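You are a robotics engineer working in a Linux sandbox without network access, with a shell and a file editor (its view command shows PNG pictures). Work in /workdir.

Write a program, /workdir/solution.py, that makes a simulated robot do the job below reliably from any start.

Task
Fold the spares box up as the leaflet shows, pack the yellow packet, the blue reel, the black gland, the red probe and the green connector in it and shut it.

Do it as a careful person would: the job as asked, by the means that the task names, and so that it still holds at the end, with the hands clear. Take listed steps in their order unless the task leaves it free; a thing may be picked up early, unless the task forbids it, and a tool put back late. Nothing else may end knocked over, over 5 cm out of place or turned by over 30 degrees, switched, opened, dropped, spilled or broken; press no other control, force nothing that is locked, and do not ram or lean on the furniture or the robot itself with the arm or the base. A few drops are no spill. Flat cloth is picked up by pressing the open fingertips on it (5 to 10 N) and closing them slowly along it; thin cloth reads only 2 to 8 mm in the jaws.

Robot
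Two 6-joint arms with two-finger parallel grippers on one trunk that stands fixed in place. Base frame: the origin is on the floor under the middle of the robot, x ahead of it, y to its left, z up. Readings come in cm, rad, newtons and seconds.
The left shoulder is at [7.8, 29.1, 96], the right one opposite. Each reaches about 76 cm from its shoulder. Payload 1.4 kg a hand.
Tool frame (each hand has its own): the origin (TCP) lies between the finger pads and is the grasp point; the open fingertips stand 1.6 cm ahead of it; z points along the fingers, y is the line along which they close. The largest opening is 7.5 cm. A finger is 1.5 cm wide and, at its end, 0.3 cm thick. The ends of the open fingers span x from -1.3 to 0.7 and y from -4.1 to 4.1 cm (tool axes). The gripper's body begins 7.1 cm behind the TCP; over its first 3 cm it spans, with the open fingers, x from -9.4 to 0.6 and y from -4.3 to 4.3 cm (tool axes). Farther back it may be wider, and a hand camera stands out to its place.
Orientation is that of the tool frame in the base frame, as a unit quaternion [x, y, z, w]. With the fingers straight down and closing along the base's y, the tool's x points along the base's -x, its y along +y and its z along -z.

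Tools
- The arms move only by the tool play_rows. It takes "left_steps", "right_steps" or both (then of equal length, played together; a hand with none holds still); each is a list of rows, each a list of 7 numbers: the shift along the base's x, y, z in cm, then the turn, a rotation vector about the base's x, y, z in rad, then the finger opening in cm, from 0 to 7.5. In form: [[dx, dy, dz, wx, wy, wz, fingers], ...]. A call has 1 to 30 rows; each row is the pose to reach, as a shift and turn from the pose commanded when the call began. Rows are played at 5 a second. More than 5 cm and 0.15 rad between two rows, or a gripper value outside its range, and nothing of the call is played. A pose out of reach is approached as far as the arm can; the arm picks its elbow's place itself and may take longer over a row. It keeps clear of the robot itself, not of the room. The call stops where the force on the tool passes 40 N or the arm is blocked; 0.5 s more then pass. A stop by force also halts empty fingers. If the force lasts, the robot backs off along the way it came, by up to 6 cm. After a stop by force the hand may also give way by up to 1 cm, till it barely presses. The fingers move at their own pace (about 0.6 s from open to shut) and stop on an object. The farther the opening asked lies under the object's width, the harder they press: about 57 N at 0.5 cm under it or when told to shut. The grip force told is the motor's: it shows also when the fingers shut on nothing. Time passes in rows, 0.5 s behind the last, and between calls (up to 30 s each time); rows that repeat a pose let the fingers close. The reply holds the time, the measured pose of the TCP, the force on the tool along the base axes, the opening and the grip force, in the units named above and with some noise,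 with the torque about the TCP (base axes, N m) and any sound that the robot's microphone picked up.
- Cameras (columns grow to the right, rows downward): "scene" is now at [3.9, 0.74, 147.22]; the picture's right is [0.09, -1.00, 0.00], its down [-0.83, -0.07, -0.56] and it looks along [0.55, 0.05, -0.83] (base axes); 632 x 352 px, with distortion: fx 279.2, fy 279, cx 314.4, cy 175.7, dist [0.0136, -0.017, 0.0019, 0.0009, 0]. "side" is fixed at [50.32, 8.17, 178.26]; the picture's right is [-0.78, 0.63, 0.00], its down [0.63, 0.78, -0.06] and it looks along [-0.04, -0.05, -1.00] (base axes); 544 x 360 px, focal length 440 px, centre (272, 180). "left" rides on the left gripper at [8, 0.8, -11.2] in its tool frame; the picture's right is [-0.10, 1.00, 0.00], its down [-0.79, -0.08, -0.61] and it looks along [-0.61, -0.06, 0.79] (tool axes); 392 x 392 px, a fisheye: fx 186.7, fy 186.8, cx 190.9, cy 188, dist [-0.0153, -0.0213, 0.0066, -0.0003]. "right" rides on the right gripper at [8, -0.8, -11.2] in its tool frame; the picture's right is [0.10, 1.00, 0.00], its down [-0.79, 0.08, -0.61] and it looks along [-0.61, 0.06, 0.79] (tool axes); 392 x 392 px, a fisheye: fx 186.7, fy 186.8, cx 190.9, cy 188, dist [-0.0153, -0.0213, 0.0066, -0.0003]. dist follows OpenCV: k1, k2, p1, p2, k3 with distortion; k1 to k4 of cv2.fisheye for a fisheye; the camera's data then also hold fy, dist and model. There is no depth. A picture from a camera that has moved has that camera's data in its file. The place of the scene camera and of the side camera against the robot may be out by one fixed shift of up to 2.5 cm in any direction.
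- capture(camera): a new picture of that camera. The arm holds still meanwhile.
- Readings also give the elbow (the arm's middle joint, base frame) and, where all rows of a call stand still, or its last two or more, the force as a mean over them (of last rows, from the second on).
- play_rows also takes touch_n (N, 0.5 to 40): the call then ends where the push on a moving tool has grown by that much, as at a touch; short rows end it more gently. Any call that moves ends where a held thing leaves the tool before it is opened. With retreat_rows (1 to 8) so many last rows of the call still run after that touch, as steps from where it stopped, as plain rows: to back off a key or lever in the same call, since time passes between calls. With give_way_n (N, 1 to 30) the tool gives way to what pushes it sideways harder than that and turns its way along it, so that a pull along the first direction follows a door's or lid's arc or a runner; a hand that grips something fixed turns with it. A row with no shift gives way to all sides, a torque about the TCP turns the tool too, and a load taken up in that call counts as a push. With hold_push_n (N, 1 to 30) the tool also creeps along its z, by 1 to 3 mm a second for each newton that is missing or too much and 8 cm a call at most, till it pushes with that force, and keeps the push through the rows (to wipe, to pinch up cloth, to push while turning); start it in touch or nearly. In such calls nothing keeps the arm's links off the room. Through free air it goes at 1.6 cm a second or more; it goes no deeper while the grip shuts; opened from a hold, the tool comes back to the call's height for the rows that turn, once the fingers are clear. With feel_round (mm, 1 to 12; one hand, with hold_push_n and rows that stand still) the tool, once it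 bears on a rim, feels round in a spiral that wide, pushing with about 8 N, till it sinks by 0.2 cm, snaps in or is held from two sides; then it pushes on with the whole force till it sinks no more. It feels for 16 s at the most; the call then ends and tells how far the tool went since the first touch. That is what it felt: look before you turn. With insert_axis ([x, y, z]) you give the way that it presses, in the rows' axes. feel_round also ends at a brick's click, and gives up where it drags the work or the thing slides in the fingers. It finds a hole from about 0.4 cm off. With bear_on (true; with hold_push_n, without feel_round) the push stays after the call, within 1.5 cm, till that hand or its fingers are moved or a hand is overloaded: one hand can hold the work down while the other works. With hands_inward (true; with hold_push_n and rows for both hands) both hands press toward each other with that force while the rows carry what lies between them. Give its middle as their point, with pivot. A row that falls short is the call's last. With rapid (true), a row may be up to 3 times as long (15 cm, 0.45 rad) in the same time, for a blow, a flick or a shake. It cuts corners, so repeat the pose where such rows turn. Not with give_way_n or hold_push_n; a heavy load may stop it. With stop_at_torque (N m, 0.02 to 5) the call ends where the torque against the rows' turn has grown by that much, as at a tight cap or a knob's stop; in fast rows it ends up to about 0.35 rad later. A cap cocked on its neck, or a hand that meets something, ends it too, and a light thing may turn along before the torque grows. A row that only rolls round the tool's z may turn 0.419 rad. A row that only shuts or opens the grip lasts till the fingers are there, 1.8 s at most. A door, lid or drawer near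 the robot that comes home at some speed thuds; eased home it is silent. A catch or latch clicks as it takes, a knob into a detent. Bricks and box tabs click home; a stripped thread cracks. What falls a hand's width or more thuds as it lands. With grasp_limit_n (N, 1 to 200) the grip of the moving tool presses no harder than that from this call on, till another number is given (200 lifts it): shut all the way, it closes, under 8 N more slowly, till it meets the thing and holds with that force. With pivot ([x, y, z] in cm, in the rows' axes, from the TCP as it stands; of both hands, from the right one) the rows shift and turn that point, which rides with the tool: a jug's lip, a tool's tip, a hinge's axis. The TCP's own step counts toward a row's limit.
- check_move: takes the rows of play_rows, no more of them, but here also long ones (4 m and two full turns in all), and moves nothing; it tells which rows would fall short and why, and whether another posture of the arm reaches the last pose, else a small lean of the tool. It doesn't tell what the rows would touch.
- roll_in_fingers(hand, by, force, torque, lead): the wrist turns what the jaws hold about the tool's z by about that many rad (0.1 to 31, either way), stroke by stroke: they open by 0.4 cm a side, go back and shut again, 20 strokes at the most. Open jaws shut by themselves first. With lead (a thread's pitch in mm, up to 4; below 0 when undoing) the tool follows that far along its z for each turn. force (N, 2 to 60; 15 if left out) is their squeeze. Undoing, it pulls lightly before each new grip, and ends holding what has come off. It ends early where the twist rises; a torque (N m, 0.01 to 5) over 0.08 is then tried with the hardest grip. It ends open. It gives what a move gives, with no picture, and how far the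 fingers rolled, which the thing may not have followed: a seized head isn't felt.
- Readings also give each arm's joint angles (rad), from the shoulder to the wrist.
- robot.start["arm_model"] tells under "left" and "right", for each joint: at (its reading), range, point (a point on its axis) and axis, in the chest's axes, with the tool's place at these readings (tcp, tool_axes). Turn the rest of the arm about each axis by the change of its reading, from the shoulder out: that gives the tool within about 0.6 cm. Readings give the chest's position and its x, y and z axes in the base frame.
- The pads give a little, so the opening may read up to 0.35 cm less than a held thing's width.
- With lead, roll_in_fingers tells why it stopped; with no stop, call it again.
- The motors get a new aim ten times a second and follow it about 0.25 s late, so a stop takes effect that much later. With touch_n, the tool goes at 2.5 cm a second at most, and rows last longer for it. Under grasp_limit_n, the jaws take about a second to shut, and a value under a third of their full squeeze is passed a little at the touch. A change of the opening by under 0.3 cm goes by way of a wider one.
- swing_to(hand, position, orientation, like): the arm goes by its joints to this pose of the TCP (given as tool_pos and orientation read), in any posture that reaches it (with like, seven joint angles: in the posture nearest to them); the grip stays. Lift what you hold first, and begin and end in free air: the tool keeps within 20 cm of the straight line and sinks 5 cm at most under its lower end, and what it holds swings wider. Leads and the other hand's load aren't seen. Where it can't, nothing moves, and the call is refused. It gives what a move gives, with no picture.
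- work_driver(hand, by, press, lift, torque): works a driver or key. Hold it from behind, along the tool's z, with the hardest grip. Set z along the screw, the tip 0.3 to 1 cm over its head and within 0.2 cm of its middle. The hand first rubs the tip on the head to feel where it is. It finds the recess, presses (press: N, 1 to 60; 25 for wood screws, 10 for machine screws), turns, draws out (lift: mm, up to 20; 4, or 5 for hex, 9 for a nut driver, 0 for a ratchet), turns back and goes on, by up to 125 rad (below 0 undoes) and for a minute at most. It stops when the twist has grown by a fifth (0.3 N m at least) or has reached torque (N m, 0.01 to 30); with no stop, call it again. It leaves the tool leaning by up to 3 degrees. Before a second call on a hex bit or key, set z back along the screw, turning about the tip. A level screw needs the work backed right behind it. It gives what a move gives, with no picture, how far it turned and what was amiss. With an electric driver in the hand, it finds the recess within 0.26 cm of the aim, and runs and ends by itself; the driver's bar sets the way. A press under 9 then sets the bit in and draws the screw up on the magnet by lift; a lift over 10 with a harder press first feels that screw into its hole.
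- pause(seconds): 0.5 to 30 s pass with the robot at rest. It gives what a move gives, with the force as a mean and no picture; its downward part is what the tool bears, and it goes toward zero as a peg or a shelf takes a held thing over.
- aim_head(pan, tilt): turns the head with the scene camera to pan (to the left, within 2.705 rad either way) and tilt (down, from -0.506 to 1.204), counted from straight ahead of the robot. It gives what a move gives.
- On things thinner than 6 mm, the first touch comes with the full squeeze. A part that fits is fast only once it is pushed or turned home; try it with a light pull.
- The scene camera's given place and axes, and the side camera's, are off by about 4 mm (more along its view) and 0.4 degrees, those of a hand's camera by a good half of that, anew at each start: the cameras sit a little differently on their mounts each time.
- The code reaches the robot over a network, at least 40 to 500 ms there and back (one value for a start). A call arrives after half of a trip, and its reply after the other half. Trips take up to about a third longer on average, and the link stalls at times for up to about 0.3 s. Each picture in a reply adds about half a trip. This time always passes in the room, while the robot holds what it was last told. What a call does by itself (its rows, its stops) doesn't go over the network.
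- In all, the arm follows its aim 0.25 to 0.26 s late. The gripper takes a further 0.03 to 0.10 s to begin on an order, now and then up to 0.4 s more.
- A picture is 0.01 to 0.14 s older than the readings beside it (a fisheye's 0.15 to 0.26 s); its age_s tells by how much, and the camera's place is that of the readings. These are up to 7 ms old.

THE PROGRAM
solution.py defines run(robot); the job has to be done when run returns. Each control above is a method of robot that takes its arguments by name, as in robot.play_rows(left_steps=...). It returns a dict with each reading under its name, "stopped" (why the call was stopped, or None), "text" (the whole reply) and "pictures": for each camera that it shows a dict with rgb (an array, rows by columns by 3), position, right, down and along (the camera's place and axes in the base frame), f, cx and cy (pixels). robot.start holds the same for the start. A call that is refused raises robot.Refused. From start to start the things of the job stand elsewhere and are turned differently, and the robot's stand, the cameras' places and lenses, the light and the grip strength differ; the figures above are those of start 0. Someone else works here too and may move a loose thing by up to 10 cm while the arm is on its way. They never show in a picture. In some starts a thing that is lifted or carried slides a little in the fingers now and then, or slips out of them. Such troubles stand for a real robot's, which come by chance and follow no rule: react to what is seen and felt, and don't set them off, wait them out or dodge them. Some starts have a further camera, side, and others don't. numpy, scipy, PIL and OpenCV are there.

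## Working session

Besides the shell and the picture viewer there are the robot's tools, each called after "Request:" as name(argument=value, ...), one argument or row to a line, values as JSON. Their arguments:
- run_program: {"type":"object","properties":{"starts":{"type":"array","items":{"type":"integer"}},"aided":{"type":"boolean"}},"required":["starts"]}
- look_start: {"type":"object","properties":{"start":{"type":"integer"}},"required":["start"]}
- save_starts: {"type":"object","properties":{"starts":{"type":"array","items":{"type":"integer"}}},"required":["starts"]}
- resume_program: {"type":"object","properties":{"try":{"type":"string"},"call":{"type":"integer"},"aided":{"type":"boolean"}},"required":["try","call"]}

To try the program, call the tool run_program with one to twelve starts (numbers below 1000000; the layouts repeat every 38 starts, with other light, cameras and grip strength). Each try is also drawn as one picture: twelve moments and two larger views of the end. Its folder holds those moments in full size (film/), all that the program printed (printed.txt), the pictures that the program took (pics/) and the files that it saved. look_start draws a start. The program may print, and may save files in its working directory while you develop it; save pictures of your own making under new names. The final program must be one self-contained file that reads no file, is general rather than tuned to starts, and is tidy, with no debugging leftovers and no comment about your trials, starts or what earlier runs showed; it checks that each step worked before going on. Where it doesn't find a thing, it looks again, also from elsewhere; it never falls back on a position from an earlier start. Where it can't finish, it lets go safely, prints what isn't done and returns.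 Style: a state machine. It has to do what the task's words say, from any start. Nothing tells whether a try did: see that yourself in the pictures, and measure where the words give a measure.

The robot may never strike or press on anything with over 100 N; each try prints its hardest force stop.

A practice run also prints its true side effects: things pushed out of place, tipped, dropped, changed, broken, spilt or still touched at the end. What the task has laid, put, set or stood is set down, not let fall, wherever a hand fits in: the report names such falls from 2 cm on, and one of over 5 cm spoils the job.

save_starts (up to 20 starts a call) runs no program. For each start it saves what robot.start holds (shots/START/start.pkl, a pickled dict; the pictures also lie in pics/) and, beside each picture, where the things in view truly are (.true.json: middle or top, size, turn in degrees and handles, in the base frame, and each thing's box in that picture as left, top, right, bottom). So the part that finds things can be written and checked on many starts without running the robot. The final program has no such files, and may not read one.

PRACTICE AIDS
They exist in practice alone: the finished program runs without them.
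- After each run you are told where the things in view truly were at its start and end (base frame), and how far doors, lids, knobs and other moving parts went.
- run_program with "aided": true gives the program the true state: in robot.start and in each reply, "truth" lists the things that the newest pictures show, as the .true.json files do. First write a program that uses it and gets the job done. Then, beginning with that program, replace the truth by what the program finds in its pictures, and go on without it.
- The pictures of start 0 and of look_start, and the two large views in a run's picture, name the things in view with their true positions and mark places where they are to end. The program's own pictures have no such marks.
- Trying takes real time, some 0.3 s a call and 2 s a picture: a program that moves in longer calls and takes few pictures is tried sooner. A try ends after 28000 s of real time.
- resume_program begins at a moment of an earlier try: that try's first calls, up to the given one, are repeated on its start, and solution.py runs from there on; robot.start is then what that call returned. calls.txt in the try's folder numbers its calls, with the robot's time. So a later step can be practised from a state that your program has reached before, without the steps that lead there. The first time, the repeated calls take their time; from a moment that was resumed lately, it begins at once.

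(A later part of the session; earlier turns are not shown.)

Request:
run_program(
  starts=[76,78,79,80,84,85,97,105,92,104],
  aided=true,
)

```text
start 76: the program ran to its end; ended at 1825 s after 806 calls; force stops 0; side effects: none; picture: runs/068_start76/film.png
truly, at the start (base frame, cm): spares box middle [45.8, 1.1, 72.1], turned 172.0 degrees; yellow packet middle [36.3, 29.6, 73.0], turned 146.0 degrees; spares box inside top [45.8, 1.0, 72.3], turned 172.0 degrees; blue reel middle [48.0, 29.8, 72.9], turned -139.0 degrees; black gland middle [63.4, 19.1, 73.1], turned -82.0 degrees; red probe middle [74.2, -30.2, 73.0], turned -85.0 degrees; green connector middle [64.9, -28.4, 73.0], turned -136.0 degrees; surge arrester socket middle [42.0, -58.5, 74.3], turned -83.0 degrees; spares box right front ear middle [35.7, 12.5, 72.1], turned to -0.0 degrees (shut 90.0, open 0.0); black plug-in fuse middle [40.0, -66.0, 73.1], turned -86.0 degrees; spares box right side middle [34.2, 2.9, 72.1], turned to 0.0 degrees (shut 90.0, open 0.0); spares box front wall middle [47.2, 10.7, 72.1], turned to -0.0 degrees (shut 90.0, open 0.0); spares box wall top middle [47.7, 13.6, 72.1], turned to -0.0 degrees (shut 90.0, open 0.0); spares box inner wall middle [48.1, 16.4, 72.1], turned to -0.0 degrees (shut 90.0, open 0.0); black fuse holder middle [55.0, -60.5, 75.1], turned -94.0 degrees; red plug-in fuse middle [40.0, -72.0, 73.1], turned -98.0 degrees
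truly, at the end (base frame, cm): spares box middle [40.0, 0.6, 72.1], turned 179.0 degrees; yellow packet middle [44.4, 3.1, 73.3], turned 177.0 degrees; spares box inside top [40.0, 0.4, 72.3], turned 179.0 degrees; blue reel middle [42.9, -2.5, 73.2], turned 131.0 degrees; black gland middle [36.2, -2.5, 73.4], turned -93.0 degrees; red probe middle [37.2, 3.7, 73.3], turned -91.0 degrees; green connector middle [35.9, 0.7, 73.3], turned 179.0 degrees; spares box wall top middle [40.2, 7.4, 77.3], turned to 81.9 degrees (shut 90.0, open 0.0); spares box front wall middle [40.2, 7.7, 74.7], turned to 89.5 degrees (shut 90.0, open 0.0); spares box inner wall middle [40.2, 7.0, 74.8], turned to 97.2 degrees (shut 90.0, open 0.0); spares box lid flap middle [40.1, 6.6, 74.7], turned to 85.8 degrees (shut 90.0, open 0.0); spares box left front ear middle [46.4, 7.2, 74.7], turned to 89.6 degrees (shut 90.0, open 0.0); spares box lid middle [40.0, -0.1, 77.0], turned to 94.0 degrees (shut 90.0, open 0.0); spares box right side middle [30.8, 0.8, 74.7], turned to 89.8 degrees (shut 90.0, open 0.0); spares box right lid wing middle [31.7, 0.3, 75.2], turned to 102.6 degrees (shut 90.0, open 0.0); spares box right back ear middle [33.5, -6.1, 74.7], turned to 90.5 degrees (shut 90.0, open 0.0)
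truly, parts that move: spares box right front ear turns from 90 (shut) to 0 (open) degrees: -0 at the start, -29.6 to 172 on the way, 89.6 at the end; spares box right side turns from 90 (shut) to 0 (open) degrees: 0 at the start, 0 to 148.9 on the way, 89.8 at the end; spares box front wall turns from 90 (shut) to 0 (open) degrees: -0 at the start, -0.2 to 90.6 on the way, 89.5 at the end; spares box wall top turns from 90 (shut) to 0 (open) degrees: -0 at the start, -0.1 to 98.3 on the way, 81.9 at the end; spares box inner wall turns from 90 (shut) to 0 (open) degrees: -0 at the start, -1.4 to 112.8 on the way, 97.2 at the end; spares box lid flap turns from 90 (shut) to 0 (open) degrees: 0 at the start, 0 to 121.9 on the way, 85.8 at the end; spares box right lid wing turns from 90 (shut) to 0 (open) degrees: 0 at the start, 0 to 172 on the way, 102.6 at the end; spares box lid turns from 90 (shut) to 0 (open) degrees: -0 at the start, -0.2 to 94 on the way, 94 at the end

start 78: the program ran to its end; ended at 1702 s after 695 calls; force stops 0; side effects: none; picture: runs/068_start78/film.png
truly, at the start (base frame, cm): spares box middle [32.4, -1.7, 72.1], turned 174.0 degrees; yellow packet middle [46.2, 28.9, 73.0], turned -27.0 degrees; spares box inside top [32.4, -1.9, 72.3], turned 174.0 degrees; blue reel middle [53.8, 11.5, 72.9], turned -170.0 degrees; black gland middle [29.8, 33.9, 73.1], turned 108.0 degrees; red probe middle [55.3, -26.8, 73.0], turned -86.0 degrees; green connector middle [48.9, -15.2, 73.0], turned 36.0 degrees; surge arrester socket middle [32.0, -58.5, 74.3], turned -83.0 degrees; black fuse holder middle [45.0, -60.5, 75.1], turned -94.0 degrees; black plug-in fuse middle [30.0, -66.0, 73.1], turned -86.0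 degrees; spares box inner wall middle [33.9, 13.7, 72.1], turned to -0.0 degrees (shut 90.0, open 0.0); spares box wall top middle [33.6, 10.8, 72.1], turned to -0.0 degrees (shut 90.0, open 0.0); red fuse holder middle [45.0, -66.5, 75.1], turned -85.0 degrees; spares box front wall middle [33.4, 8.0, 72.1], turned to -0.0 degrees (shut 90.0, open 0.0); spares box right front ear middle [21.7, 9.1, 72.1], turned to -0.0 degrees (shut 90.0, open 0.0); spares box lid flap middle [29.7, -29.3, 72.1], turned to 0.0 degrees (shut 90.0, open 0.0)
truly, at the end (base frame, cm): spares box middle [40.3, 2.1, 72.1], turned 179.0 degrees; spares box inside top [40.3, 1.9, 72.3], turned 179.0 degrees; blue reel middle [43.2, -1.1, 73.2], turned 94.0 degrees; black gland middle [36.7, -1.3, 73.4], turned 88.0 degrees; red probe middle [37.3, 5.3, 73.3], turned -90.0 degrees; green connector middle [36.7, 2.3, 73.3], turned -1.0 degrees; spares box wall top middle [40.4, 8.9, 77.3], turned to 82.2 degrees (shut 90.0, open 0.0); spares box right front ear middle [34.2, 9.0, 74.7], turned to 89.6 degrees (shut 90.0, open 0.0); spares box front wall middle [40.4, 9.3, 74.7], turned to 89.5 degrees (shut 90.0, open 0.0); spares box inner wall middle [40.4, 8.6, 74.8], turned to 96.9 degrees (shut 90.0, open 0.0); spares box lid flap middle [40.4, 8.1, 74.9], turned to 86.8 degrees (shut 90.0, open 0.0); spares box left front ear middle [46.7, 8.9, 74.7], turned to 89.6 degrees (shut 90.0, open 0.0); spares box lid middle [40.3, 1.4, 77.1], turned to 93.0 degrees (shut 90.0, open 0.0); spares box right lid wing middle [32.0, 1.8, 75.3], turned to 102.0 degrees (shut 90.0, open 0.0); spares box right side middle [31.2, 2.2, 74.7], turned to 90.0 degrees (shut 90.0, open 0.0); spares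 box right back ear middle [34.0, -4.6, 74.7], turned to 92.0 degrees (shut 90.0, open 0.0)
truly, parts that move: spares box inner wall turns from 90 (shut) to 0 (open) degrees: -0 at the start, -1.1 to 112.5 on the way, 96.9 at the end; spares box wall top turns from 90 (shut) to 0 (open) degrees: -0 at the start, -0.1 to 98.4 on the way, 82.2 at the end; spares box front wall turns from 90 (shut) to 0 (open) degrees: -0 at the start, -0.1 to 90.6 on the way, 89.5 at the end; spares box right front ear turns from 90 (shut) to 0 (open) degrees: -0 at the start, -37.3 to 172 on the way, 89.6 at the end; spares box lid flap turns from 90 (shut) to 0 (open) degrees: 0 at the start, 0 to 122.2 on the way, 86.8 at the end; spares box lid turns from 90 (shut) to 0 (open) degrees: -0 at the start, -0.3 to 93 on the way, 93 at the end; spares box right lid wing turns from 90 (shut) to 0 (open) degrees: 0 at the start, 0 to 172 on the way, 102 at the end; spares box left lid wing turns from 90 (shut) to 0 (open) degrees: 0 at the start, 0 to 172 on the way, 102.9 at the end

start 79: the program ran to its end; ended at 1823 s after 885 calls; force stops 0; side effects: none; picture: runs/068_start79/film.png
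truly, at the start (base frame, cm): spares box middle [47.5, -8.0, 72.1], turned 172.0 degrees; yellow packet middle [48.1, 21.7, 73.0], turned 170.0 degrees; spares box inside top [47.5, -8.1, 72.3], turned 172.0 degrees; blue reel middle [67.6, 25.9, 72.9], turned 129.0 degrees; black gland middle [38.8, 31.0, 73.1], turned 31.0 degrees; red probe middle [49.3, -44.8, 73.0], turned 78.0 degrees; green connector middle [64.2, -25.7, 73.0], turned 59.0 degrees; spares box right back ear middle [34.5, -15.9, 72.1], turned to 0.0 degrees (shut 90.0, open 0.0); spares box right lid wing middle [34.3, -25.5, 72.1], turned to 0.0 degrees (shut 90.0, open 0.0); spares box back wall middle [46.1, -17.6, 72.1], turned to -0.0 degrees (shut 90.0, open 0.0); spares box lid middle [44.8, -26.7, 72.1], turned to 0.0 degrees (shut 90.0, open 0.0); spares box right side middle [35.9, -6.3, 72.1], turned to 0.0 degrees (shut 90.0, open 0.0); spares box right front ear middle [37.3, 3.3, 72.1], turned to -0.0 degrees (shut 90.0, open 0.0); spares box lid flap middle [43.6, -35.4, 72.1], turned to 0.0 degrees (shut 90.0, open 0.0); spares box inner wall middle [49.7, 7.3, 72.1], turned to -0.0 degrees (shut 90.0, open 0.0); spares box wall top middle [49.3, 4.5, 72.1], turned to -0.0 degrees (shut 90.0, open 0.0)
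truly, at the end (base frame, cm): spares box middle [39.4, 4.2, 72.1], turned -177.0 degrees; yellow packet middle [43.5, 7.1, 73.3], turned -177.0 degrees; spares box inside top [39.4, 4.1, 72.3], turned -177.0 degrees; blue reel middle [42.7, 0.5, 73.2], turned 49.0 degrees; black gland middle [36.2, 0.6, 73.4], turned 91.0 degrees; green connector middle [35.6, 4.3, 73.3], turned 3.0 degrees; spares box wall top middle [39.1, 11.1, 77.3], turned to 89.8 degrees (shut 90.0, open 0.0); spares box right front ear middle [32.9, 10.8, 74.7], turned to 89.6 degrees (shut 90.0, open 0.0); spares box front wall middle [39.1, 11.4, 74.7], turned to 89.4 degrees (shut 90.0, open 0.0); spares box inner wall middle [39.1, 10.7, 74.7], turned to 89.4 degrees (shut 90.0, open 0.0); spares box left front ear middle [45.3, 11.4, 74.7], turned to 89.6 degrees (shut 90.0, open 0.0); spares box lid middle [39.5, 3.5, 77.2], turned to 93.2 degrees (shut 90.0, open 0.0); spares box right lid wing middle [31.2, 3.4, 75.3], turned to 102.2 degrees (shut 90.0, open 0.0); spares box right side middle [30.3, 3.8, 74.7], turned to 89.7 degrees (shut 90.0, open 0.0); spares box right back ear middle [33.4, -2.9, 74.7], turned to 89.5 degrees (shut 90.0, open 0.0); spares box back wall middle [39.8, -3.0, 74.7], turned to 87.6 degrees (shut 90.0, open 0.0)
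truly, parts that move: spares box right back ear turns from 90 (shut) to 0 (open) degrees: 0 at the start, -29.5 to 172 on the way, 89.5 at the end; spares box right lid wing turns from 90 (shut) to 0 (open) degrees: 0 at the start, 0 to 172 on the way, 102.2 at the end; spares box back wall turns from 90 (shut) to 0 (open) degrees: -0 at the start, -0.9 to 90.6 on the way, 87.6 at the end; spares box lid turns from 90 (shut) to 0 (open) degrees: 0 at the start, -0.2 to 94.9 on the way, 93.2 at the end; spares box right side turns from 90 (shut) to 0 (open) degrees: 0 at the start, 0 to 148.7 on the way, 89.7 at the end; spares box right front ear turns from 90 (shut) to 0 (open) degrees: -0 at the start, -29 to 172 on the way, 89.6 at the end; spares box lid flap turns from 90 (shut) to 0 (open) degrees: 0 at the start, 0 to 129.4 on the way, 86.5 at the end; spares box inner wall turns from 90 (shut) to 0 (open) degrees: -0 at the start, -0.6 to 114.8 on the way, 89.4 at the end

start 80: the program ran to its end; ended at 1555 s after 764 calls; force stops 0; side effects: none; picture: runs/068_start80/film.png
truly, at the start (base frame, cm): spares box middle [45.5, 9.5, 72.1], turned 178.0 degrees; yellow packet middle [31.2, 33.9, 73.0], turned -114.0 degrees; spares box inside top [45.5, 9.3, 72.3], turned 178.0 degrees; blue reel middle [38.8, 44.4, 72.9], turned 144.0 degrees; black gland middle [27.8, 24.5, 73.1], turned 121.0 degrees; red probe middle [30.0, -19.5, 73.0], turned 112.0 degrees; green connector middle [55.4, -29.2, 73.0], turned -83.0 degrees; spares box right front ear middle [34.3, 19.7, 72.1], turned to -0.0 degrees (shut 90.0, open 0.0); spares box inner wall middle [46.2, 24.9, 72.1], turned to -0.0 degrees (shut 90.0, open 0.0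); spares box wall top middle [46.1, 22.1, 72.1], turned to -0.0 degrees (shut 90.0, open 0.0); spares box front wall middle [45.9, 19.2, 72.1], turned to -0.0 degrees (shut 90.0, open 0.0); spares box right side middle [33.8, 10.0, 72.1], turned to 0.0 degrees (shut 90.0, open 0.0); spares box right lid wing middle [34.1, -9.3, 72.1], turned to 0.0 degrees (shut 90.0, open 0.0); spares box right back ear middle [33.4, 0.3, 72.1], turned to 0.0 degrees (shut 90.0, open 0.0); spares box left front ear middle [57.6, 18.7, 72.1], turned to -0.0 degrees (shut 90.0, open 0.0); spares box lid middle [44.7, -9.4, 72.1], turned to -0.0 degrees (shut 90.0, open 0.0)
truly, at the end (base frame, cm): spares box middle [40.0, 1.8, 72.1], turned -177.0 degrees; yellow packet middle [43.6, 4.8, 73.3], turned -178.0 degrees; spares box inside top [40.0, 1.6, 72.3], turned -177.0 degrees; blue reel middle [43.1, -1.3, 73.2], turned 56.0 degrees; black gland middle [36.6, -1.9, 73.4], turned 91.0 degrees; green connector middle [36.0, 1.5, 73.3], turned -178.0 degrees; spares box wall top middle [39.7, 8.7, 77.3], turned to 89.6 degrees (shut 90.0, open 0.0); spares box right front ear middle [33.4, 8.3, 74.7], turned to 89.6 degrees (shut 90.0, open 0.0); spares box front wall middle [39.7, 9.0, 74.7], turned to 89.4 degrees (shut 90.0, open 0.0); spares box inner wall middle [39.7, 8.3, 74.7], turned to 89.6 degrees (shut 90.0, open 0.0); spares box lid flap middle [39.7, 7.8, 75.1], turned to 87.2 degrees (shut 90.0, open 0.0); spares box left front ear middle [45.9, 8.9, 74.7], turned to 89.6 degrees (shut 90.0, open 0.0); surge arrester socket middle [37.0, -48.5, 74.3], turned -83.0 degrees; spares box lid middle [40.0, 1.1, 77.2], turned to 92.5 degrees (shut 90.0, open 0.0); spares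 box right lid wing middle [31.7, 1.0, 75.3], turned to 102.2 degrees (shut 90.0, open 0.0); spares box right side middle [30.8, 1.4, 74.7], turned to 89.7 degrees (shut 90.0, open 0.0)
truly, parts that move: spares box right front ear turns from 90 (shut) to 0 (open) degrees: -0 at the start, -34.7 to 172 on the way, 89.6 at the end; spares box inner wall turns from 90 (shut) to 0 (open) degrees: -0 at the start, -0.4 to 115.3 on the way, 89.6 at the end; spares box wall top turns from 90 (shut) to 0 (open) degrees: -0 at the start, -0.1 to 98.1 on the way, 89.6 at the end; spares box front wall turns from 90 (shut) to 0 (open) degrees: -0 at the start, -0.1 to 90.6 on the way, 89.4 at the end; spares box right side turns from 90 (shut) to 0 (open) degrees: 0 at the start, 0 to 150.2 on the way, 89.7 at the end; spares box right lid wing turns from 90 (shut) to 0 (open) degrees: 0 at the start, 0 to 172 on the way, 102.2 at the end; spares box right back ear turns from 90 (shut) to 0 (open) degrees: 0 at the start, -35.1 to 171.2 on the way, 90.9 at the end; spares box left front ear turns from 90 (shut) to 0 (open) degrees: -0 at the start, -19.3 to 171.4 on the way, 89.6 at the end

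start 84: the program ran to its end; ended at 2349 s after 1019 calls; force stops 2, the hardest at 40 N; side effects: none; picture: runs/068_start84/film.png
truly, at the start (base frame, cm): spares box middle [41.8, 4.4, 72.1], turned -180.0 degrees; yellow packet middle [47.1, 36.8, 73.0], turned 84.0 degrees; spares box inside top [41.8, 4.2, 72.3], turned -180.0 degrees; blue reel middle [33.4, 32.9, 72.9], turned -68.0 degrees; black gland middle [50.4, 28.5, 73.1], turned -135.0 degrees; red probe middle [30.3, -30.6, 73.0], turned -96.0 degrees; green connector middle [41.1, -34.4, 73.0], turned 18.0 degrees; spares box right back ear middle [30.1, -5.4, 72.1], turned to 0.0 degrees (shut 90.0, open 0.0); spares box right lid wing middle [31.2, -14.9, 72.1], turned to 0.0 degrees (shut 90.0, open 0.0); spares box back wall middle [41.8, -5.4, 72.1], turned to -0.0 degrees (shut 90.0, open 0.0); spares box lid middle [41.9, -14.6, 72.1], turned to -0.0 degrees (shut 90.0, open 0.0); spares box inner wall middle [41.7, 19.8, 72.1], turned to -0.0 degrees (shut 90.0, open 0.0); spares box wall top middle [41.7, 17.0, 72.1], turned to -0.0 degrees (shut 90.0, open 0.0); spares box right side middle [30.0, 4.3, 72.1], turned to 0.0 degrees (shut 90.0, open 0.0); spares box front wall middle [41.7, 14.1, 72.1], turned to -0.0 degrees (shut 90.0, open 0.0); spares box right front ear middle [30.0, 14.1, 72.1], turned to -0.0 degrees (shut 90.0, open 0.0)
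truly, at the end (base frame, cm): spares box middle [40.1, 1.0, 72.1], turned -177.0 degrees; yellow packet middle [44.0, 3.9, 73.3], turned 3.0 degrees; spares box inside top [40.1, 0.8, 72.3], turned -177.0 degrees; blue reel middle [43.4, -2.4, 73.2], turned -156.0 degrees; black gland middle [36.6, -2.5, 73.4], turned -88.0 degrees; red probe middle [37.0, 4.0, 73.3], turned -87.0 degrees; green connector middle [36.3, 0.9, 73.3], turned 3.0 degrees; spares box wall top middle [39.8, 7.8, 77.3], turned to 81.2 degrees (shut 90.0, open 0.0); spares box right front ear middle [33.5, 7.5, 74.7], turned to 89.6 degrees (shut 90.0, open 0.0); spares box front wall middle [39.7, 8.2, 74.7], turned to 89.5 degrees (shut 90.0, open 0.0); spares box inner wall middle [39.8, 7.5, 74.8], turned to 97.9 degrees (shut 90.0, open 0.0); spares box lid flap middle [39.8, 7.0, 75.0], turned to 87.2 degrees (shut 90.0, open 0.0); spares box left front ear middle [46.0, 8.2, 74.7], turned to 89.6 degrees (shut 90.0, open 0.0); spares box lid middle [40.2, 0.3, 77.2], turned to 92.6 degrees (shut 90.0, open 0.0); spares box right lid wing middle [31.9, 0.2, 75.3], turned to 102.6 degrees (shut 90.0, open 0.0); spares box right side middle [31.0, 0.5, 74.7], turned to 89.7 degrees (shut 90.0, open 0.0)
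truly, parts that move: spares box right back ear turns from 90 (shut) to 0 (open) degrees: 0 at the start, -33.2 to 167.6 on the way, 92.2 at the end; spares box right lid wing turns from 90 (shut) to 0 (open) degrees: 0 at the start, 0 to 172 on the way, 102.6 at the end; spares box back wall turns from 90 (shut) to 0 (open) degrees: -0 at the start, -0.3 to 90.6 on the way, 87.8 at the end; spares box lid turns from 90 (shut) to 0 (open) degrees: -0 at the start, -0.2 to 92.6 on the way, 92.6 at the end; spares box inner wall turns from 90 (shut) to 0 (open) degrees: -0 at the start, -1.2 to 110.8 on the way, 97.9 at the end; spares box wall top turns from 90 (shut) to 0 (open) degrees: -0 at the start, -0.2 to 98.3 on the way, 81.2 at the end; spares box right side turns from 90 (shut) to 0 (open) degrees: 0 at the start, 0 to 149.7 on the way, 89.7 at the end; spares box front wall turns from 90 (shut) to 0 (open) degrees: -0 at the start, -0.2 to 90.6 on the way, 89.5 at the end

start 85: the program ran to its end; ended at 2609 s after 1202 calls; force stops 1, the hardest at 40 N; side effects: none; picture: runs/068_start85/film.png
truly, at the start (base frame, cm): spares box middle [49.0, 10.4, 72.1], turned -175.0 degrees; yellow packet middle [58.5, 35.2, 73.0], turned 157.0 degrees; spares box inside top [49.0, 10.2, 72.3], turned -175.0 degrees; blue reel middle [48.7, 37.1, 72.9], turned -30.0 degrees; black gland middle [39.0, 34.2, 73.1], turned 119.0 degrees; red probe middle [31.3, 2.1, 73.0], turned -2.0 degrees; green connector middle [46.6, -25.9, 73.0], turned 1.0 degrees; spares box right back ear middle [38.2, -0.3, 72.1], turned to 0.0 degrees (shut 90.0, open 0.0); spares box right front ear middle [36.5, 19.1, 72.1], turned to -0.0 degrees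 (shut 90.0, open 0.0); spares box right side middle [37.3, 9.3, 72.1], turned to 0.0 degrees (shut 90.0, open 0.0); spares box right lid wing middle [40.1, -9.7, 72.1], turned to 0.0 degrees (shut 90.0, open 0.0); spares box inner wall middle [47.6, 25.8, 72.1], turned to -0.0 degrees (shut 90.0, open 0.0); spares box wall top middle [47.9, 23.0, 72.1], turned to -0.0 degrees (shut 90.0, open 0.0); spares box front wall middle [48.1, 20.1, 72.1], turned to -0.0 degrees (shut 90.0, open 0.0); spares box back wall middle [49.9, 0.7, 72.1], turned to -0.0 degrees (shut 90.0, open 0.0); spares box lid middle [50.7, -8.5, 72.1], turned to -0.0 degrees (shut 90.0, open 0.0)
truly, at the end (base frame, cm): spares box middle [39.9, 1.2, 72.1], turned -178.0 degrees; yellow packet middle [44.0, 3.9, 73.3], turned -177.0 degrees; blue reel middle [43.2, -1.7, 73.2], turned -118.0 degrees; black gland middle [36.5, -2.4, 73.4], turned 92.0 degrees; red probe middle [35.9, 4.2, 73.3], turned 93.0 degrees; green connector middle [36.1, 1.0, 73.3], turned 3.0 degrees; spares box wall top middle [39.6, 8.0, 77.3], turned to 81.7 degrees (shut 90.0, open 0.0); spares box right front ear middle [33.4, 7.8, 74.7], turned to 89.6 degrees (shut 90.0, open 0.0); spares box front wall middle [39.6, 8.3, 74.7], turned to 89.5 degrees (shut 90.0, open 0.0); spares box inner wall middle [39.6, 7.6, 74.8], turned to 97.4 degrees (shut 90.0, open 0.0); spares box lid flap middle [39.6, 7.2, 75.0], turned to 87.0 degrees (shut 90.0, open 0.0); spares box left front ear middle [45.8, 8.2, 74.7], turned to 89.6 degrees (shut 90.0, open 0.0); surge arrester socket middle [37.0, -48.5, 74.3], turned -83.0 degrees; spares box lid middle [39.9, 0.5, 77.2], turned to 92.8 degrees (shut 90.0, open 0.0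); spares box right lid wing middle [31.3, 0.4, 75.3], turned to 92.2 degrees (shut 90.0, open 0.0); spares box right side middle [30.7, 0.8, 74.7], turned to 89.7 degrees (shut 90.0, open 0.0)
truly, parts that move: spares box right back ear turns from 90 (shut) to 0 (open) degrees: 0 at the start, -30 to 172 on the way, 90.6 at the end; spares box right front ear turns from 90 (shut) to 0 (open) degrees: -0 at the start, -29.6 to 172 on the way, 89.6 at the end; spares box right side turns from 90 (shut) to 0 (open) degrees: 0 at the start, 0 to 148.9 on the way, 89.7 at the end; spares box right lid wing turns from 90 (shut) to 0 (open) degrees: 0 at the start, 0 to 136.6 on the way, 92.2 at the end; spares box inner wall turns from 90 (shut) to 0 (open) degrees: -0 at the start, -1.3 to 112.1 on the way, 97.4 at the end; spares box wall top turns from 90 (shut) to 0 (open) degrees: -0 at the start, -0.1 to 97.1 on the way, 81.7 at the end; spares box front wall turns from 90 (shut) to 0 (open) degrees: -0 at the start, -0.2 to 90.6 on the way, 89.5 at the end; spares box back wall turns from 90 (shut) to 0 (open) degrees: -0 at the start, -0.2 to 90.6 on the way, 87.6 at the end

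start 97: the program ran to its end; ended at 1882 s after 818 calls; force stops 0; side effects: none; picture: runs/068_start97/film.png
truly, at the start (base frame, cm): spares box middle [40.3, -6.9, 72.1], turned -175.0 degrees; yellow packet middle [36.9, 17.1, 73.0], turned -144.0 degrees; spares box inside top [40.3, -7.0, 72.3], turned -175.0 degrees; blue reel middle [33.9, 25.4, 72.9], turned 83.0 degrees; black gland middle [29.0, 16.1, 73.1], turned 81.0 degrees; red probe middle [66.3, -35.1, 73.0], turned 118.0 degrees; green connector middle [27.7, -26.6, 73.0], turned 107.0 degrees; spares box inner wall middle [38.9, 8.5, 72.1], turned to -0.0 degrees (shut 90.0, open 0.0); spares box right back ear middle [29.5, -17.6, 72.1], turned to 0.0 degrees (shut 90.0, open 0.0); spares box back wall middle [41.2, -16.6, 72.1], turned to -0.0 degrees (shut 90.0, open 0.0); spares box wall top middle [39.1, 5.7, 72.1], turned to -0.0 degrees (shut 90.0, open 0.0); spares box right front ear middle [27.7, 1.8, 72.1], turned to -0.0 degrees (shut 90.0, open 0.0); spares box front wall middle [39.4, 2.8, 72.1], turned to -0.0 degrees (shut 90.0, open 0.0); spares box right lid wing middle [31.5, -27.0, 72.1], turned to 0.0 degrees (shut 90.0, open 0.0); spares box lid middle [42.0, -25.7, 72.1], turned to -0.0 degrees (shut 90.0, open 0.0); spares box right side middle [28.6, -8.0, 72.1], turned to 0.0 degrees (shut 90.0, open 0.0)
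truly, at the end (base frame, cm): spares box middle [40.2, 0.1, 72.1], turned 179.0 degrees; spares box inside top [40.2, 0.0, 72.3], turned 179.0 degrees; red probe middle [36.0, 3.3, 73.3], turned 90.0 degrees; green connector middle [35.7, 0.3, 73.3], turned -1.0 degrees; spares box wall top middle [40.3, 7.0, 77.3], turned to 82.5 degrees (shut 90.0, open 0.0); spares box right front ear middle [34.1, 7.1, 74.7], turned to 89.6 degrees (shut 90.0, open 0.0); spares box front wall middle [40.3, 7.3, 74.7], turned to 89.5 degrees (shut 90.0, open 0.0); spares box inner wall middle [40.3, 6.6, 74.8], turned to 96.6 degrees (shut 90.0, open 0.0); spares box lid flap middle [40.3, 6.2, 75.0], turned to 87.1 degrees (shut 90.0, open 0.0); spares box left front ear middle [46.5, 6.9, 74.7], turned to 89.6 degrees (shut 90.0, open 0.0); spares box lid middle [40.2, -0.6, 77.2], turned to 92.6 degrees (shut 90.0, open 0.0); spares box right lid wing middle [31.9, -0.1, 75.3], turned to 102.5 degrees (shut 90.0, open 0.0); spares box right side middle [31.0, 0.3, 74.7], turned to 89.7 degrees (shut 90.0, open 0.0); spares box back wall middle [40.1, -7.1, 74.7], turned to 87.8 degrees (shut 90.0, open 0.0); spares box left back ear middle [46.4, -6.7, 74.7], turned to 92.2 degrees (shut 90.0, open 0.0); spares box left lid wing middle [48.5, -0.4, 75.3], turned to 102.7 degrees (shut 90.0, open 0.0)
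truly, parts that move: spares box inner wall turns from 90 (shut) to 0 (open) degrees: -0 at the start, -1.4 to 111.4 on the way, 96.6 at the end; spares box right back ear turns from 90 (shut) to 0 (open) degrees: 0 at the start, -31.3 to 172 on the way, 92.2 at the end; spares box back wall turns from 90 (shut) to 0 (open) degrees: -0 at the start, -0.2 to 90.6 on the way, 87.8 at the end; spares box wall top turns from 90 (shut) to 0 (open) degrees: -0 at the start, -0.1 to 98.2 on the way, 82.5 at the end; spares box right front ear turns from 90 (shut) to 0 (open) degrees: -0 at the start, -30.8 to 172 on the way, 89.6 at the end; spares box front wall turns from 90 (shut) to 0 (open) degrees: -0 at the start, -0.2 to 90.6 on the way, 89.5 at the end; spares box right lid wing turns from 90 (shut) to 0 (open) degrees: 0 at the start, 0 to 172 on the way, 102.5 at the end; spares box lid turns from 90 (shut) to 0 (open) degrees: -0 at the start, -0.3 to 92.6 on the way, 92.6 at the end

start 105: the program ran to its end; ended at 1387 s after 777 calls; force stops 0; side effects: none; picture: runs/068_start105/film.png
truly, at the start (base frame, cm): spares box middle [45.7, -9.7, 72.1], turned -173.0 degrees; yellow packet middle [57.2, 13.2, 73.0], turned -139.0 degrees; spares box inside top [45.7, -9.8, 72.3], turned -173.0 degrees; blue reel middle [60.9, 21.1, 72.9], turned 78.0 degrees; black gland middle [39.0, 24.4, 73.1], turned 165.0 degrees; red probe middle [62.6, -42.2, 73.0], turned -105.0 degrees; green connector middle [33.2, -25.1, 73.0], turned -71.0 degrees; spares box right back ear middle [35.3, -20.7, 72.1], turned to 0.0 degrees (shut 90.0, open 0.0); spares box right side middle [34.1, -11.1, 72.1], turned to 0.0 degrees (shut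 90.0, open 0.0); spares box back wall middle [46.9, -19.3, 72.1], turned to -0.0 degrees (shut 90.0, open 0.0); spares box right lid wing middle [37.5, -30.0, 72.1], turned to 0.0 degrees (shut 90.0, open 0.0); spares box right front ear middle [32.9, -1.4, 72.1], turned to -0.0 degrees (shut 90.0, open 0.0); spares box lid middle [48.0, -28.4, 72.1], turned to -0.0 degrees (shut 90.0, open 0.0); spares box front wall middle [44.5, 0.0, 72.1], turned to -0.0 degrees (shut 90.0, open 0.0); spares box wall top middle [44.2, 2.9, 72.1], turned to -0.0 degrees (shut 90.0, open 0.0); spares box left back ear middle [58.5, -17.9, 72.1], turned to 0.0 degrees (shut 90.0, open 0.0)
truly, at the end (base frame, cm): spares box middle [41.5, -0.4, 72.2], turned -179.0 degrees; yellow packet middle [52.2, 24.9, 73.0], turned 175.0 degrees; spares box inside top [41.5, -0.6, 72.3], turned -179.0 degrees; blue reel middle [60.9, 21.1, 72.9], turned 78.0 degrees; black gland middle [46.2, 27.8, 73.1], turned 17.0 degrees; red probe middle [62.6, -42.2, 73.0], turned -105.0 degrees; green connector middle [35.0, -40.5, 73.0], turned 159.0 degrees; spares box lid flap middle [42.0, -28.1, 72.2], turned to 0.1 degrees (shut 90.0, open 0.0); spares box right lid wing middle [31.2, -19.8, 72.2], turned to 0.2 degrees (shut 90.0, open 0.0); surge arrester socket middle [42.0, -68.5, 74.3], turned -83.0 degrees; spares box lid middle [41.8, -19.4, 72.2], turned to -0.1 degrees (shut 90.0, open 0.0)
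truly, parts that move: spares box right back ear turns from 90 (shut) to 0 (open) degrees: 0 at the start, -33.9 to 172 on the way, 93.5 at the end; spares box right side turns from 90 (shut) to 0 (open) degrees: 0 at the start, 0 to 149.9 on the way, 88.5 at the end; spares box back wall turns from 90 (shut) to 0 (open) degrees: -0 at the start, -0.3 to 2.8 on the way, 0.1 at the end; spares box right lid wing turns from 90 (shut) to 0 (open) degrees: 0 at the start, 0 to 0.3 on the way, 0.2 at the end; spares box right front ear turns from 90 (shut) to 0 (open) degrees: -0 at the start, -33.5 to 172 on the way, 89.6 at the end; spares box lid turns from 90 (shut) to 0 (open) degrees: -0 at the start, -0.2 to 0.1 on the way, -0.1 at the end; spares box front wall turns from 90 (shut) to 0 (open) degrees: -0 at the start, -0.1 to 90.8 on the way, 52.2 at the end; spares box wall top turns from 90 (shut) to 0 (open) degrees: -0 at the start, -0.1 to 97.7 on the way, 42.6 at the end

start 92: the program ran to its end; ended at 2160 s after 921 calls; force stops 0; side effects: none; picture: runs/068_start92/film.png
truly, at the start (base frame, cm): spares box middle [46.2, -10.8, 72.1], turned 170.0 degrees; yellow packet middle [36.5, 21.9, 73.0], turned -141.0 degrees; spares box inside top [46.1, -11.0, 72.3], turned 170.0 degrees; blue reel middle [51.8, 19.7, 72.9], turned -176.0 degrees; black gland middle [58.6, 22.4, 73.1], turned 3.0 degrees; red probe middle [56.0, -41.7, 73.0], turned 170.0 degrees; green connector middle [42.5, -54.4, 73.0], turned -51.0 degrees; spares box right lid wing middle [32.3, -27.8, 72.1], turned to 0.0 degrees (shut 90.0, open 0.0); spares box right back ear middle [32.9, -18.2, 72.1], turned to 0.0 degrees (shut 90.0, open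 0.0); spares box lid middle [42.8, -29.4, 72.1], turned to -0.0 degrees (shut 90.0, open 0.0); spares box back wall middle [44.4, -20.4, 72.1], turned to -0.0 degrees (shut 90.0, open 0.0); spares box right side middle [34.6, -8.7, 72.1], turned to 0.0 degrees (shut 90.0, open 0.0); spares box lid flap middle [41.3, -38.0, 72.1], turned to 0.0 degrees (shut 90.0, open 0.0); spares box left lid wing middle [53.2, -31.6, 72.1], turned to 0.0 degrees (shut 90.0, open 0.0); spares box left back ear middle [56.0, -22.4, 72.1], turned to 0.0 degrees (shut 90.0, open 0.0); spares box right front ear middle [36.4, 0.9, 72.1], turned to -0.0 degrees (shut 90.0, open 0.0)
truly, at the end (base frame, cm): spares box middle [40.9, 2.6, 72.1], turned -179.0 degrees; yellow packet middle [44.2, 5.1, 73.3], turned -177.0 degrees; spares box inside top [40.9, 2.4, 72.3], turned -179.0 degrees; blue reel middle [43.7, -0.9, 73.2], turned 46.0 degrees; black gland middle [37.6, -0.7, 73.4], turned -88.0 degrees; red probe middle [37.2, 5.6, 73.3], turned 91.0 degrees; green connector middle [37.1, 2.6, 73.3], turned 2.0 degrees; spares box wall top middle [40.7, 9.4, 77.3], turned to 86.7 degrees (shut 90.0, open 0.0); spares box right front ear middle [34.5, 9.3, 74.7], turned to 89.6 degrees (shut 90.0, open 0.0); spares box front wall middle [40.7, 9.8, 74.7], turned to 89.4 degrees (shut 90.0, open 0.0); spares box inner wall middle [40.7, 9.0, 74.8], turned to 92.5 degrees (shut 90.0, open 0.0); spares box lid flap middle [40.7, 8.6, 75.1], turned to 87.4 degrees (shut 90.0, open 0.0); spares box left front ear middle [46.9, 9.6, 74.7], turned to 89.6 degrees (shut 90.0, open 0.0); spares box lid middle [40.9, 1.9, 77.2], turned to 92.3 degrees (shut 90.0, open 0.0); spares box right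 lid wing middle [32.6, 2.0, 75.4], turned to 102.5 degrees (shut 90.0, open 0.0); spares box right side middle [31.7, 2.4, 74.7], turned to 89.7 degrees (shut 90.0, open 0.0)
truly, parts that move: spares box right lid wing turns from 90 (shut) to 0 (open) degrees: 0 at the start, 0 to 172 on the way, 102.5 at the end; spares box right back ear turns from 90 (shut) to 0 (open) degrees: 0 at the start, -29 to 172 on the way, 91.9 at the end; spares box lid turns from 90 (shut) to 0 (open) degrees: -0 at the start, -0.2 to 92.3 on the way, 92.3 at the end; spares box back wall turns from 90 (shut) to 0 (open) degrees: -0 at the start, -0.1 to 90.6 on the way, 87.8 at the end; spares box right side turns from 90 (shut) to 0 (open) degrees: 0 at the start, 0 to 148.6 on the way, 89.7 at the end; spares box lid flap turns from 90 (shut) to 0 (open) degrees: 0 at the start, 0 to 126.1 on the way, 87.4 at the end; spares box left lid wing turns from 90 (shut) to 0 (open) degrees: 0 at the start, 0 to 172 on the way, 102.8 at the end; spares box left back ear turns from 90 (shut) to 0 (open) degrees: 0 at the start, -24 to 172 on the way, 93.4 at the end

start 104: the program ran to its end; ended at 1647 s after 764 calls; force stops 0; side effects: none; picture: runs/068_start104/film.png
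truly, at the start (base frame, cm): spares box middle [45.1, -7.0, 72.1], turned 158.0 degrees; yellow packet middle [47.0, 17.0, 73.0], turned -159.0 degrees; spares box inside top [45.0, -7.2, 72.3], turned 158.0 degrees; blue reel middle [58.6, 15.5, 72.9], turned -73.0 degrees; black gland middle [63.8, 5.6, 73.1], turned -42.0 degrees; red probe middle [26.4, -29.4, 73.0], turned -173.0 degrees; green connector middle [58.0, -27.9, 73.0], turned 4.0 degrees; spares box right front ear middle [37.9, 6.4, 72.1], turned to -0.0 degrees (shut 90.0, open 0.0); spares box inner wall middle [50.9, 7.3, 72.1], turned to 0.0 degrees (shut 90.0, open 0.0); spares box wall top middle [49.8, 4.6, 72.1], turned to -0.0 degrees (shut 90.0, open 0.0); spares box front wall middle [48.7, 2.0, 72.1], turned to -0.0 degrees (shut 90.0, open 0.0); spares box right side middle [34.2, -2.6, 72.1], turned to 0.0 degrees (shut 90.0, open 0.0); spares box right lid wing middle [28.0, -20.9, 72.1], turned to 0.0 degrees (shut 90.0, open 0.0); spares box right back ear middle [30.6, -11.6, 72.1], turned to 0.0 degrees (shut 90.0, open 0.0); spares box lid middle [37.9, -24.6, 72.1], turned to -0.0 degrees (shut 90.0, open 0.0); spares box back wall middle [41.4, -16.1, 72.1], turned to -0.0 degrees (shut 90.0, open 0.0)
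truly, at the end (base frame, cm): spares box middle [39.3, 1.6, 72.1], turned 178.0 degrees; yellow packet middle [43.3, 4.2, 73.3], turned 178.0 degrees; spares box inside top [39.3, 1.4, 72.3], turned 178.0 degrees; blue reel middle [42.4, -1.5, 73.2], turned -165.0 degrees; black gland middle [35.6, -1.5, 73.4], turned -90.0 degrees; red probe middle [35.6, 4.9, 73.3], turned 89.0 degrees; green connector middle [35.2, 1.7, 73.3], turned -2.0 degrees; spares box wall top middle [39.5, 8.5, 77.3], turned to 81.0 degrees (shut 90.0, open 0.0); spares box right front ear middle [33.3, 8.6, 74.7], turned to 89.6 degrees (shut 90.0, open 0.0); spares box front wall middle [39.6, 8.8, 74.7], turned to 89.5 degrees (shut 90.0, open 0.0); spares box inner wall middle [39.5, 8.1, 74.8], turned to 98.1 degrees (shut 90.0, open 0.0); spares box lid flap middle [39.5, 7.6, 75.1], turned to 87.5 degrees (shut 90.0, open 0.0); spares box left front ear middle [45.8, 8.3, 74.7], turned to 89.6 degrees (shut 90.0, open 0.0); spares box lid middle [39.3, 0.9, 77.2], turned to 92.3 degrees (shut 90.0, open 0.0); spares box right lid wing middle [31.0, 1.5, 75.4], turned to 102.5 degrees (shut 90.0, open 0.0); spares box right side middle [30.2, 1.9, 74.7], turned to 89.7 degrees (shut 90.0, open 0.0)
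truly, parts that move: spares box right front ear turns from 90 (shut) to 0 (open) degrees: -0 at the start, -37 to 172 on the way, 89.6 at the end; spares box inner wall turns from 90 (shut) to 0 (open) degrees: 0 at the start, -1.4 to 114.1 on the way, 98.1 at the end; spares box wall top turns from 90 (shut) to 0 (open) degrees: -0 at the start, -0.1 to 98.4 on the way, 81 at the end; spares box front wall turns from 90 (shut) to 0 (open) degrees: -0 at the start, -0.1 to 90.6 on the way, 89.5 at the end; spares box right side turns from 90 (shut) to 0 (open) degrees: 0 at the start, 0 to 150.9 on the way, 89.7 at the end; spares box right lid wing turns from 90 (shut) to 0 (open) degrees: 0 at the start, 0 to 172 on the way, 102.5 at the end; spares box right back ear turns from 90 (shut) to 0 (open) degrees: 0 at the start, -37.4 to 172 on the way, 91.1 at the end; spares box lid turns from 90 (shut) to 0 (open) degrees: -0 at the start, -0.3 to 92.3 on the way, 92.3 at the end
```

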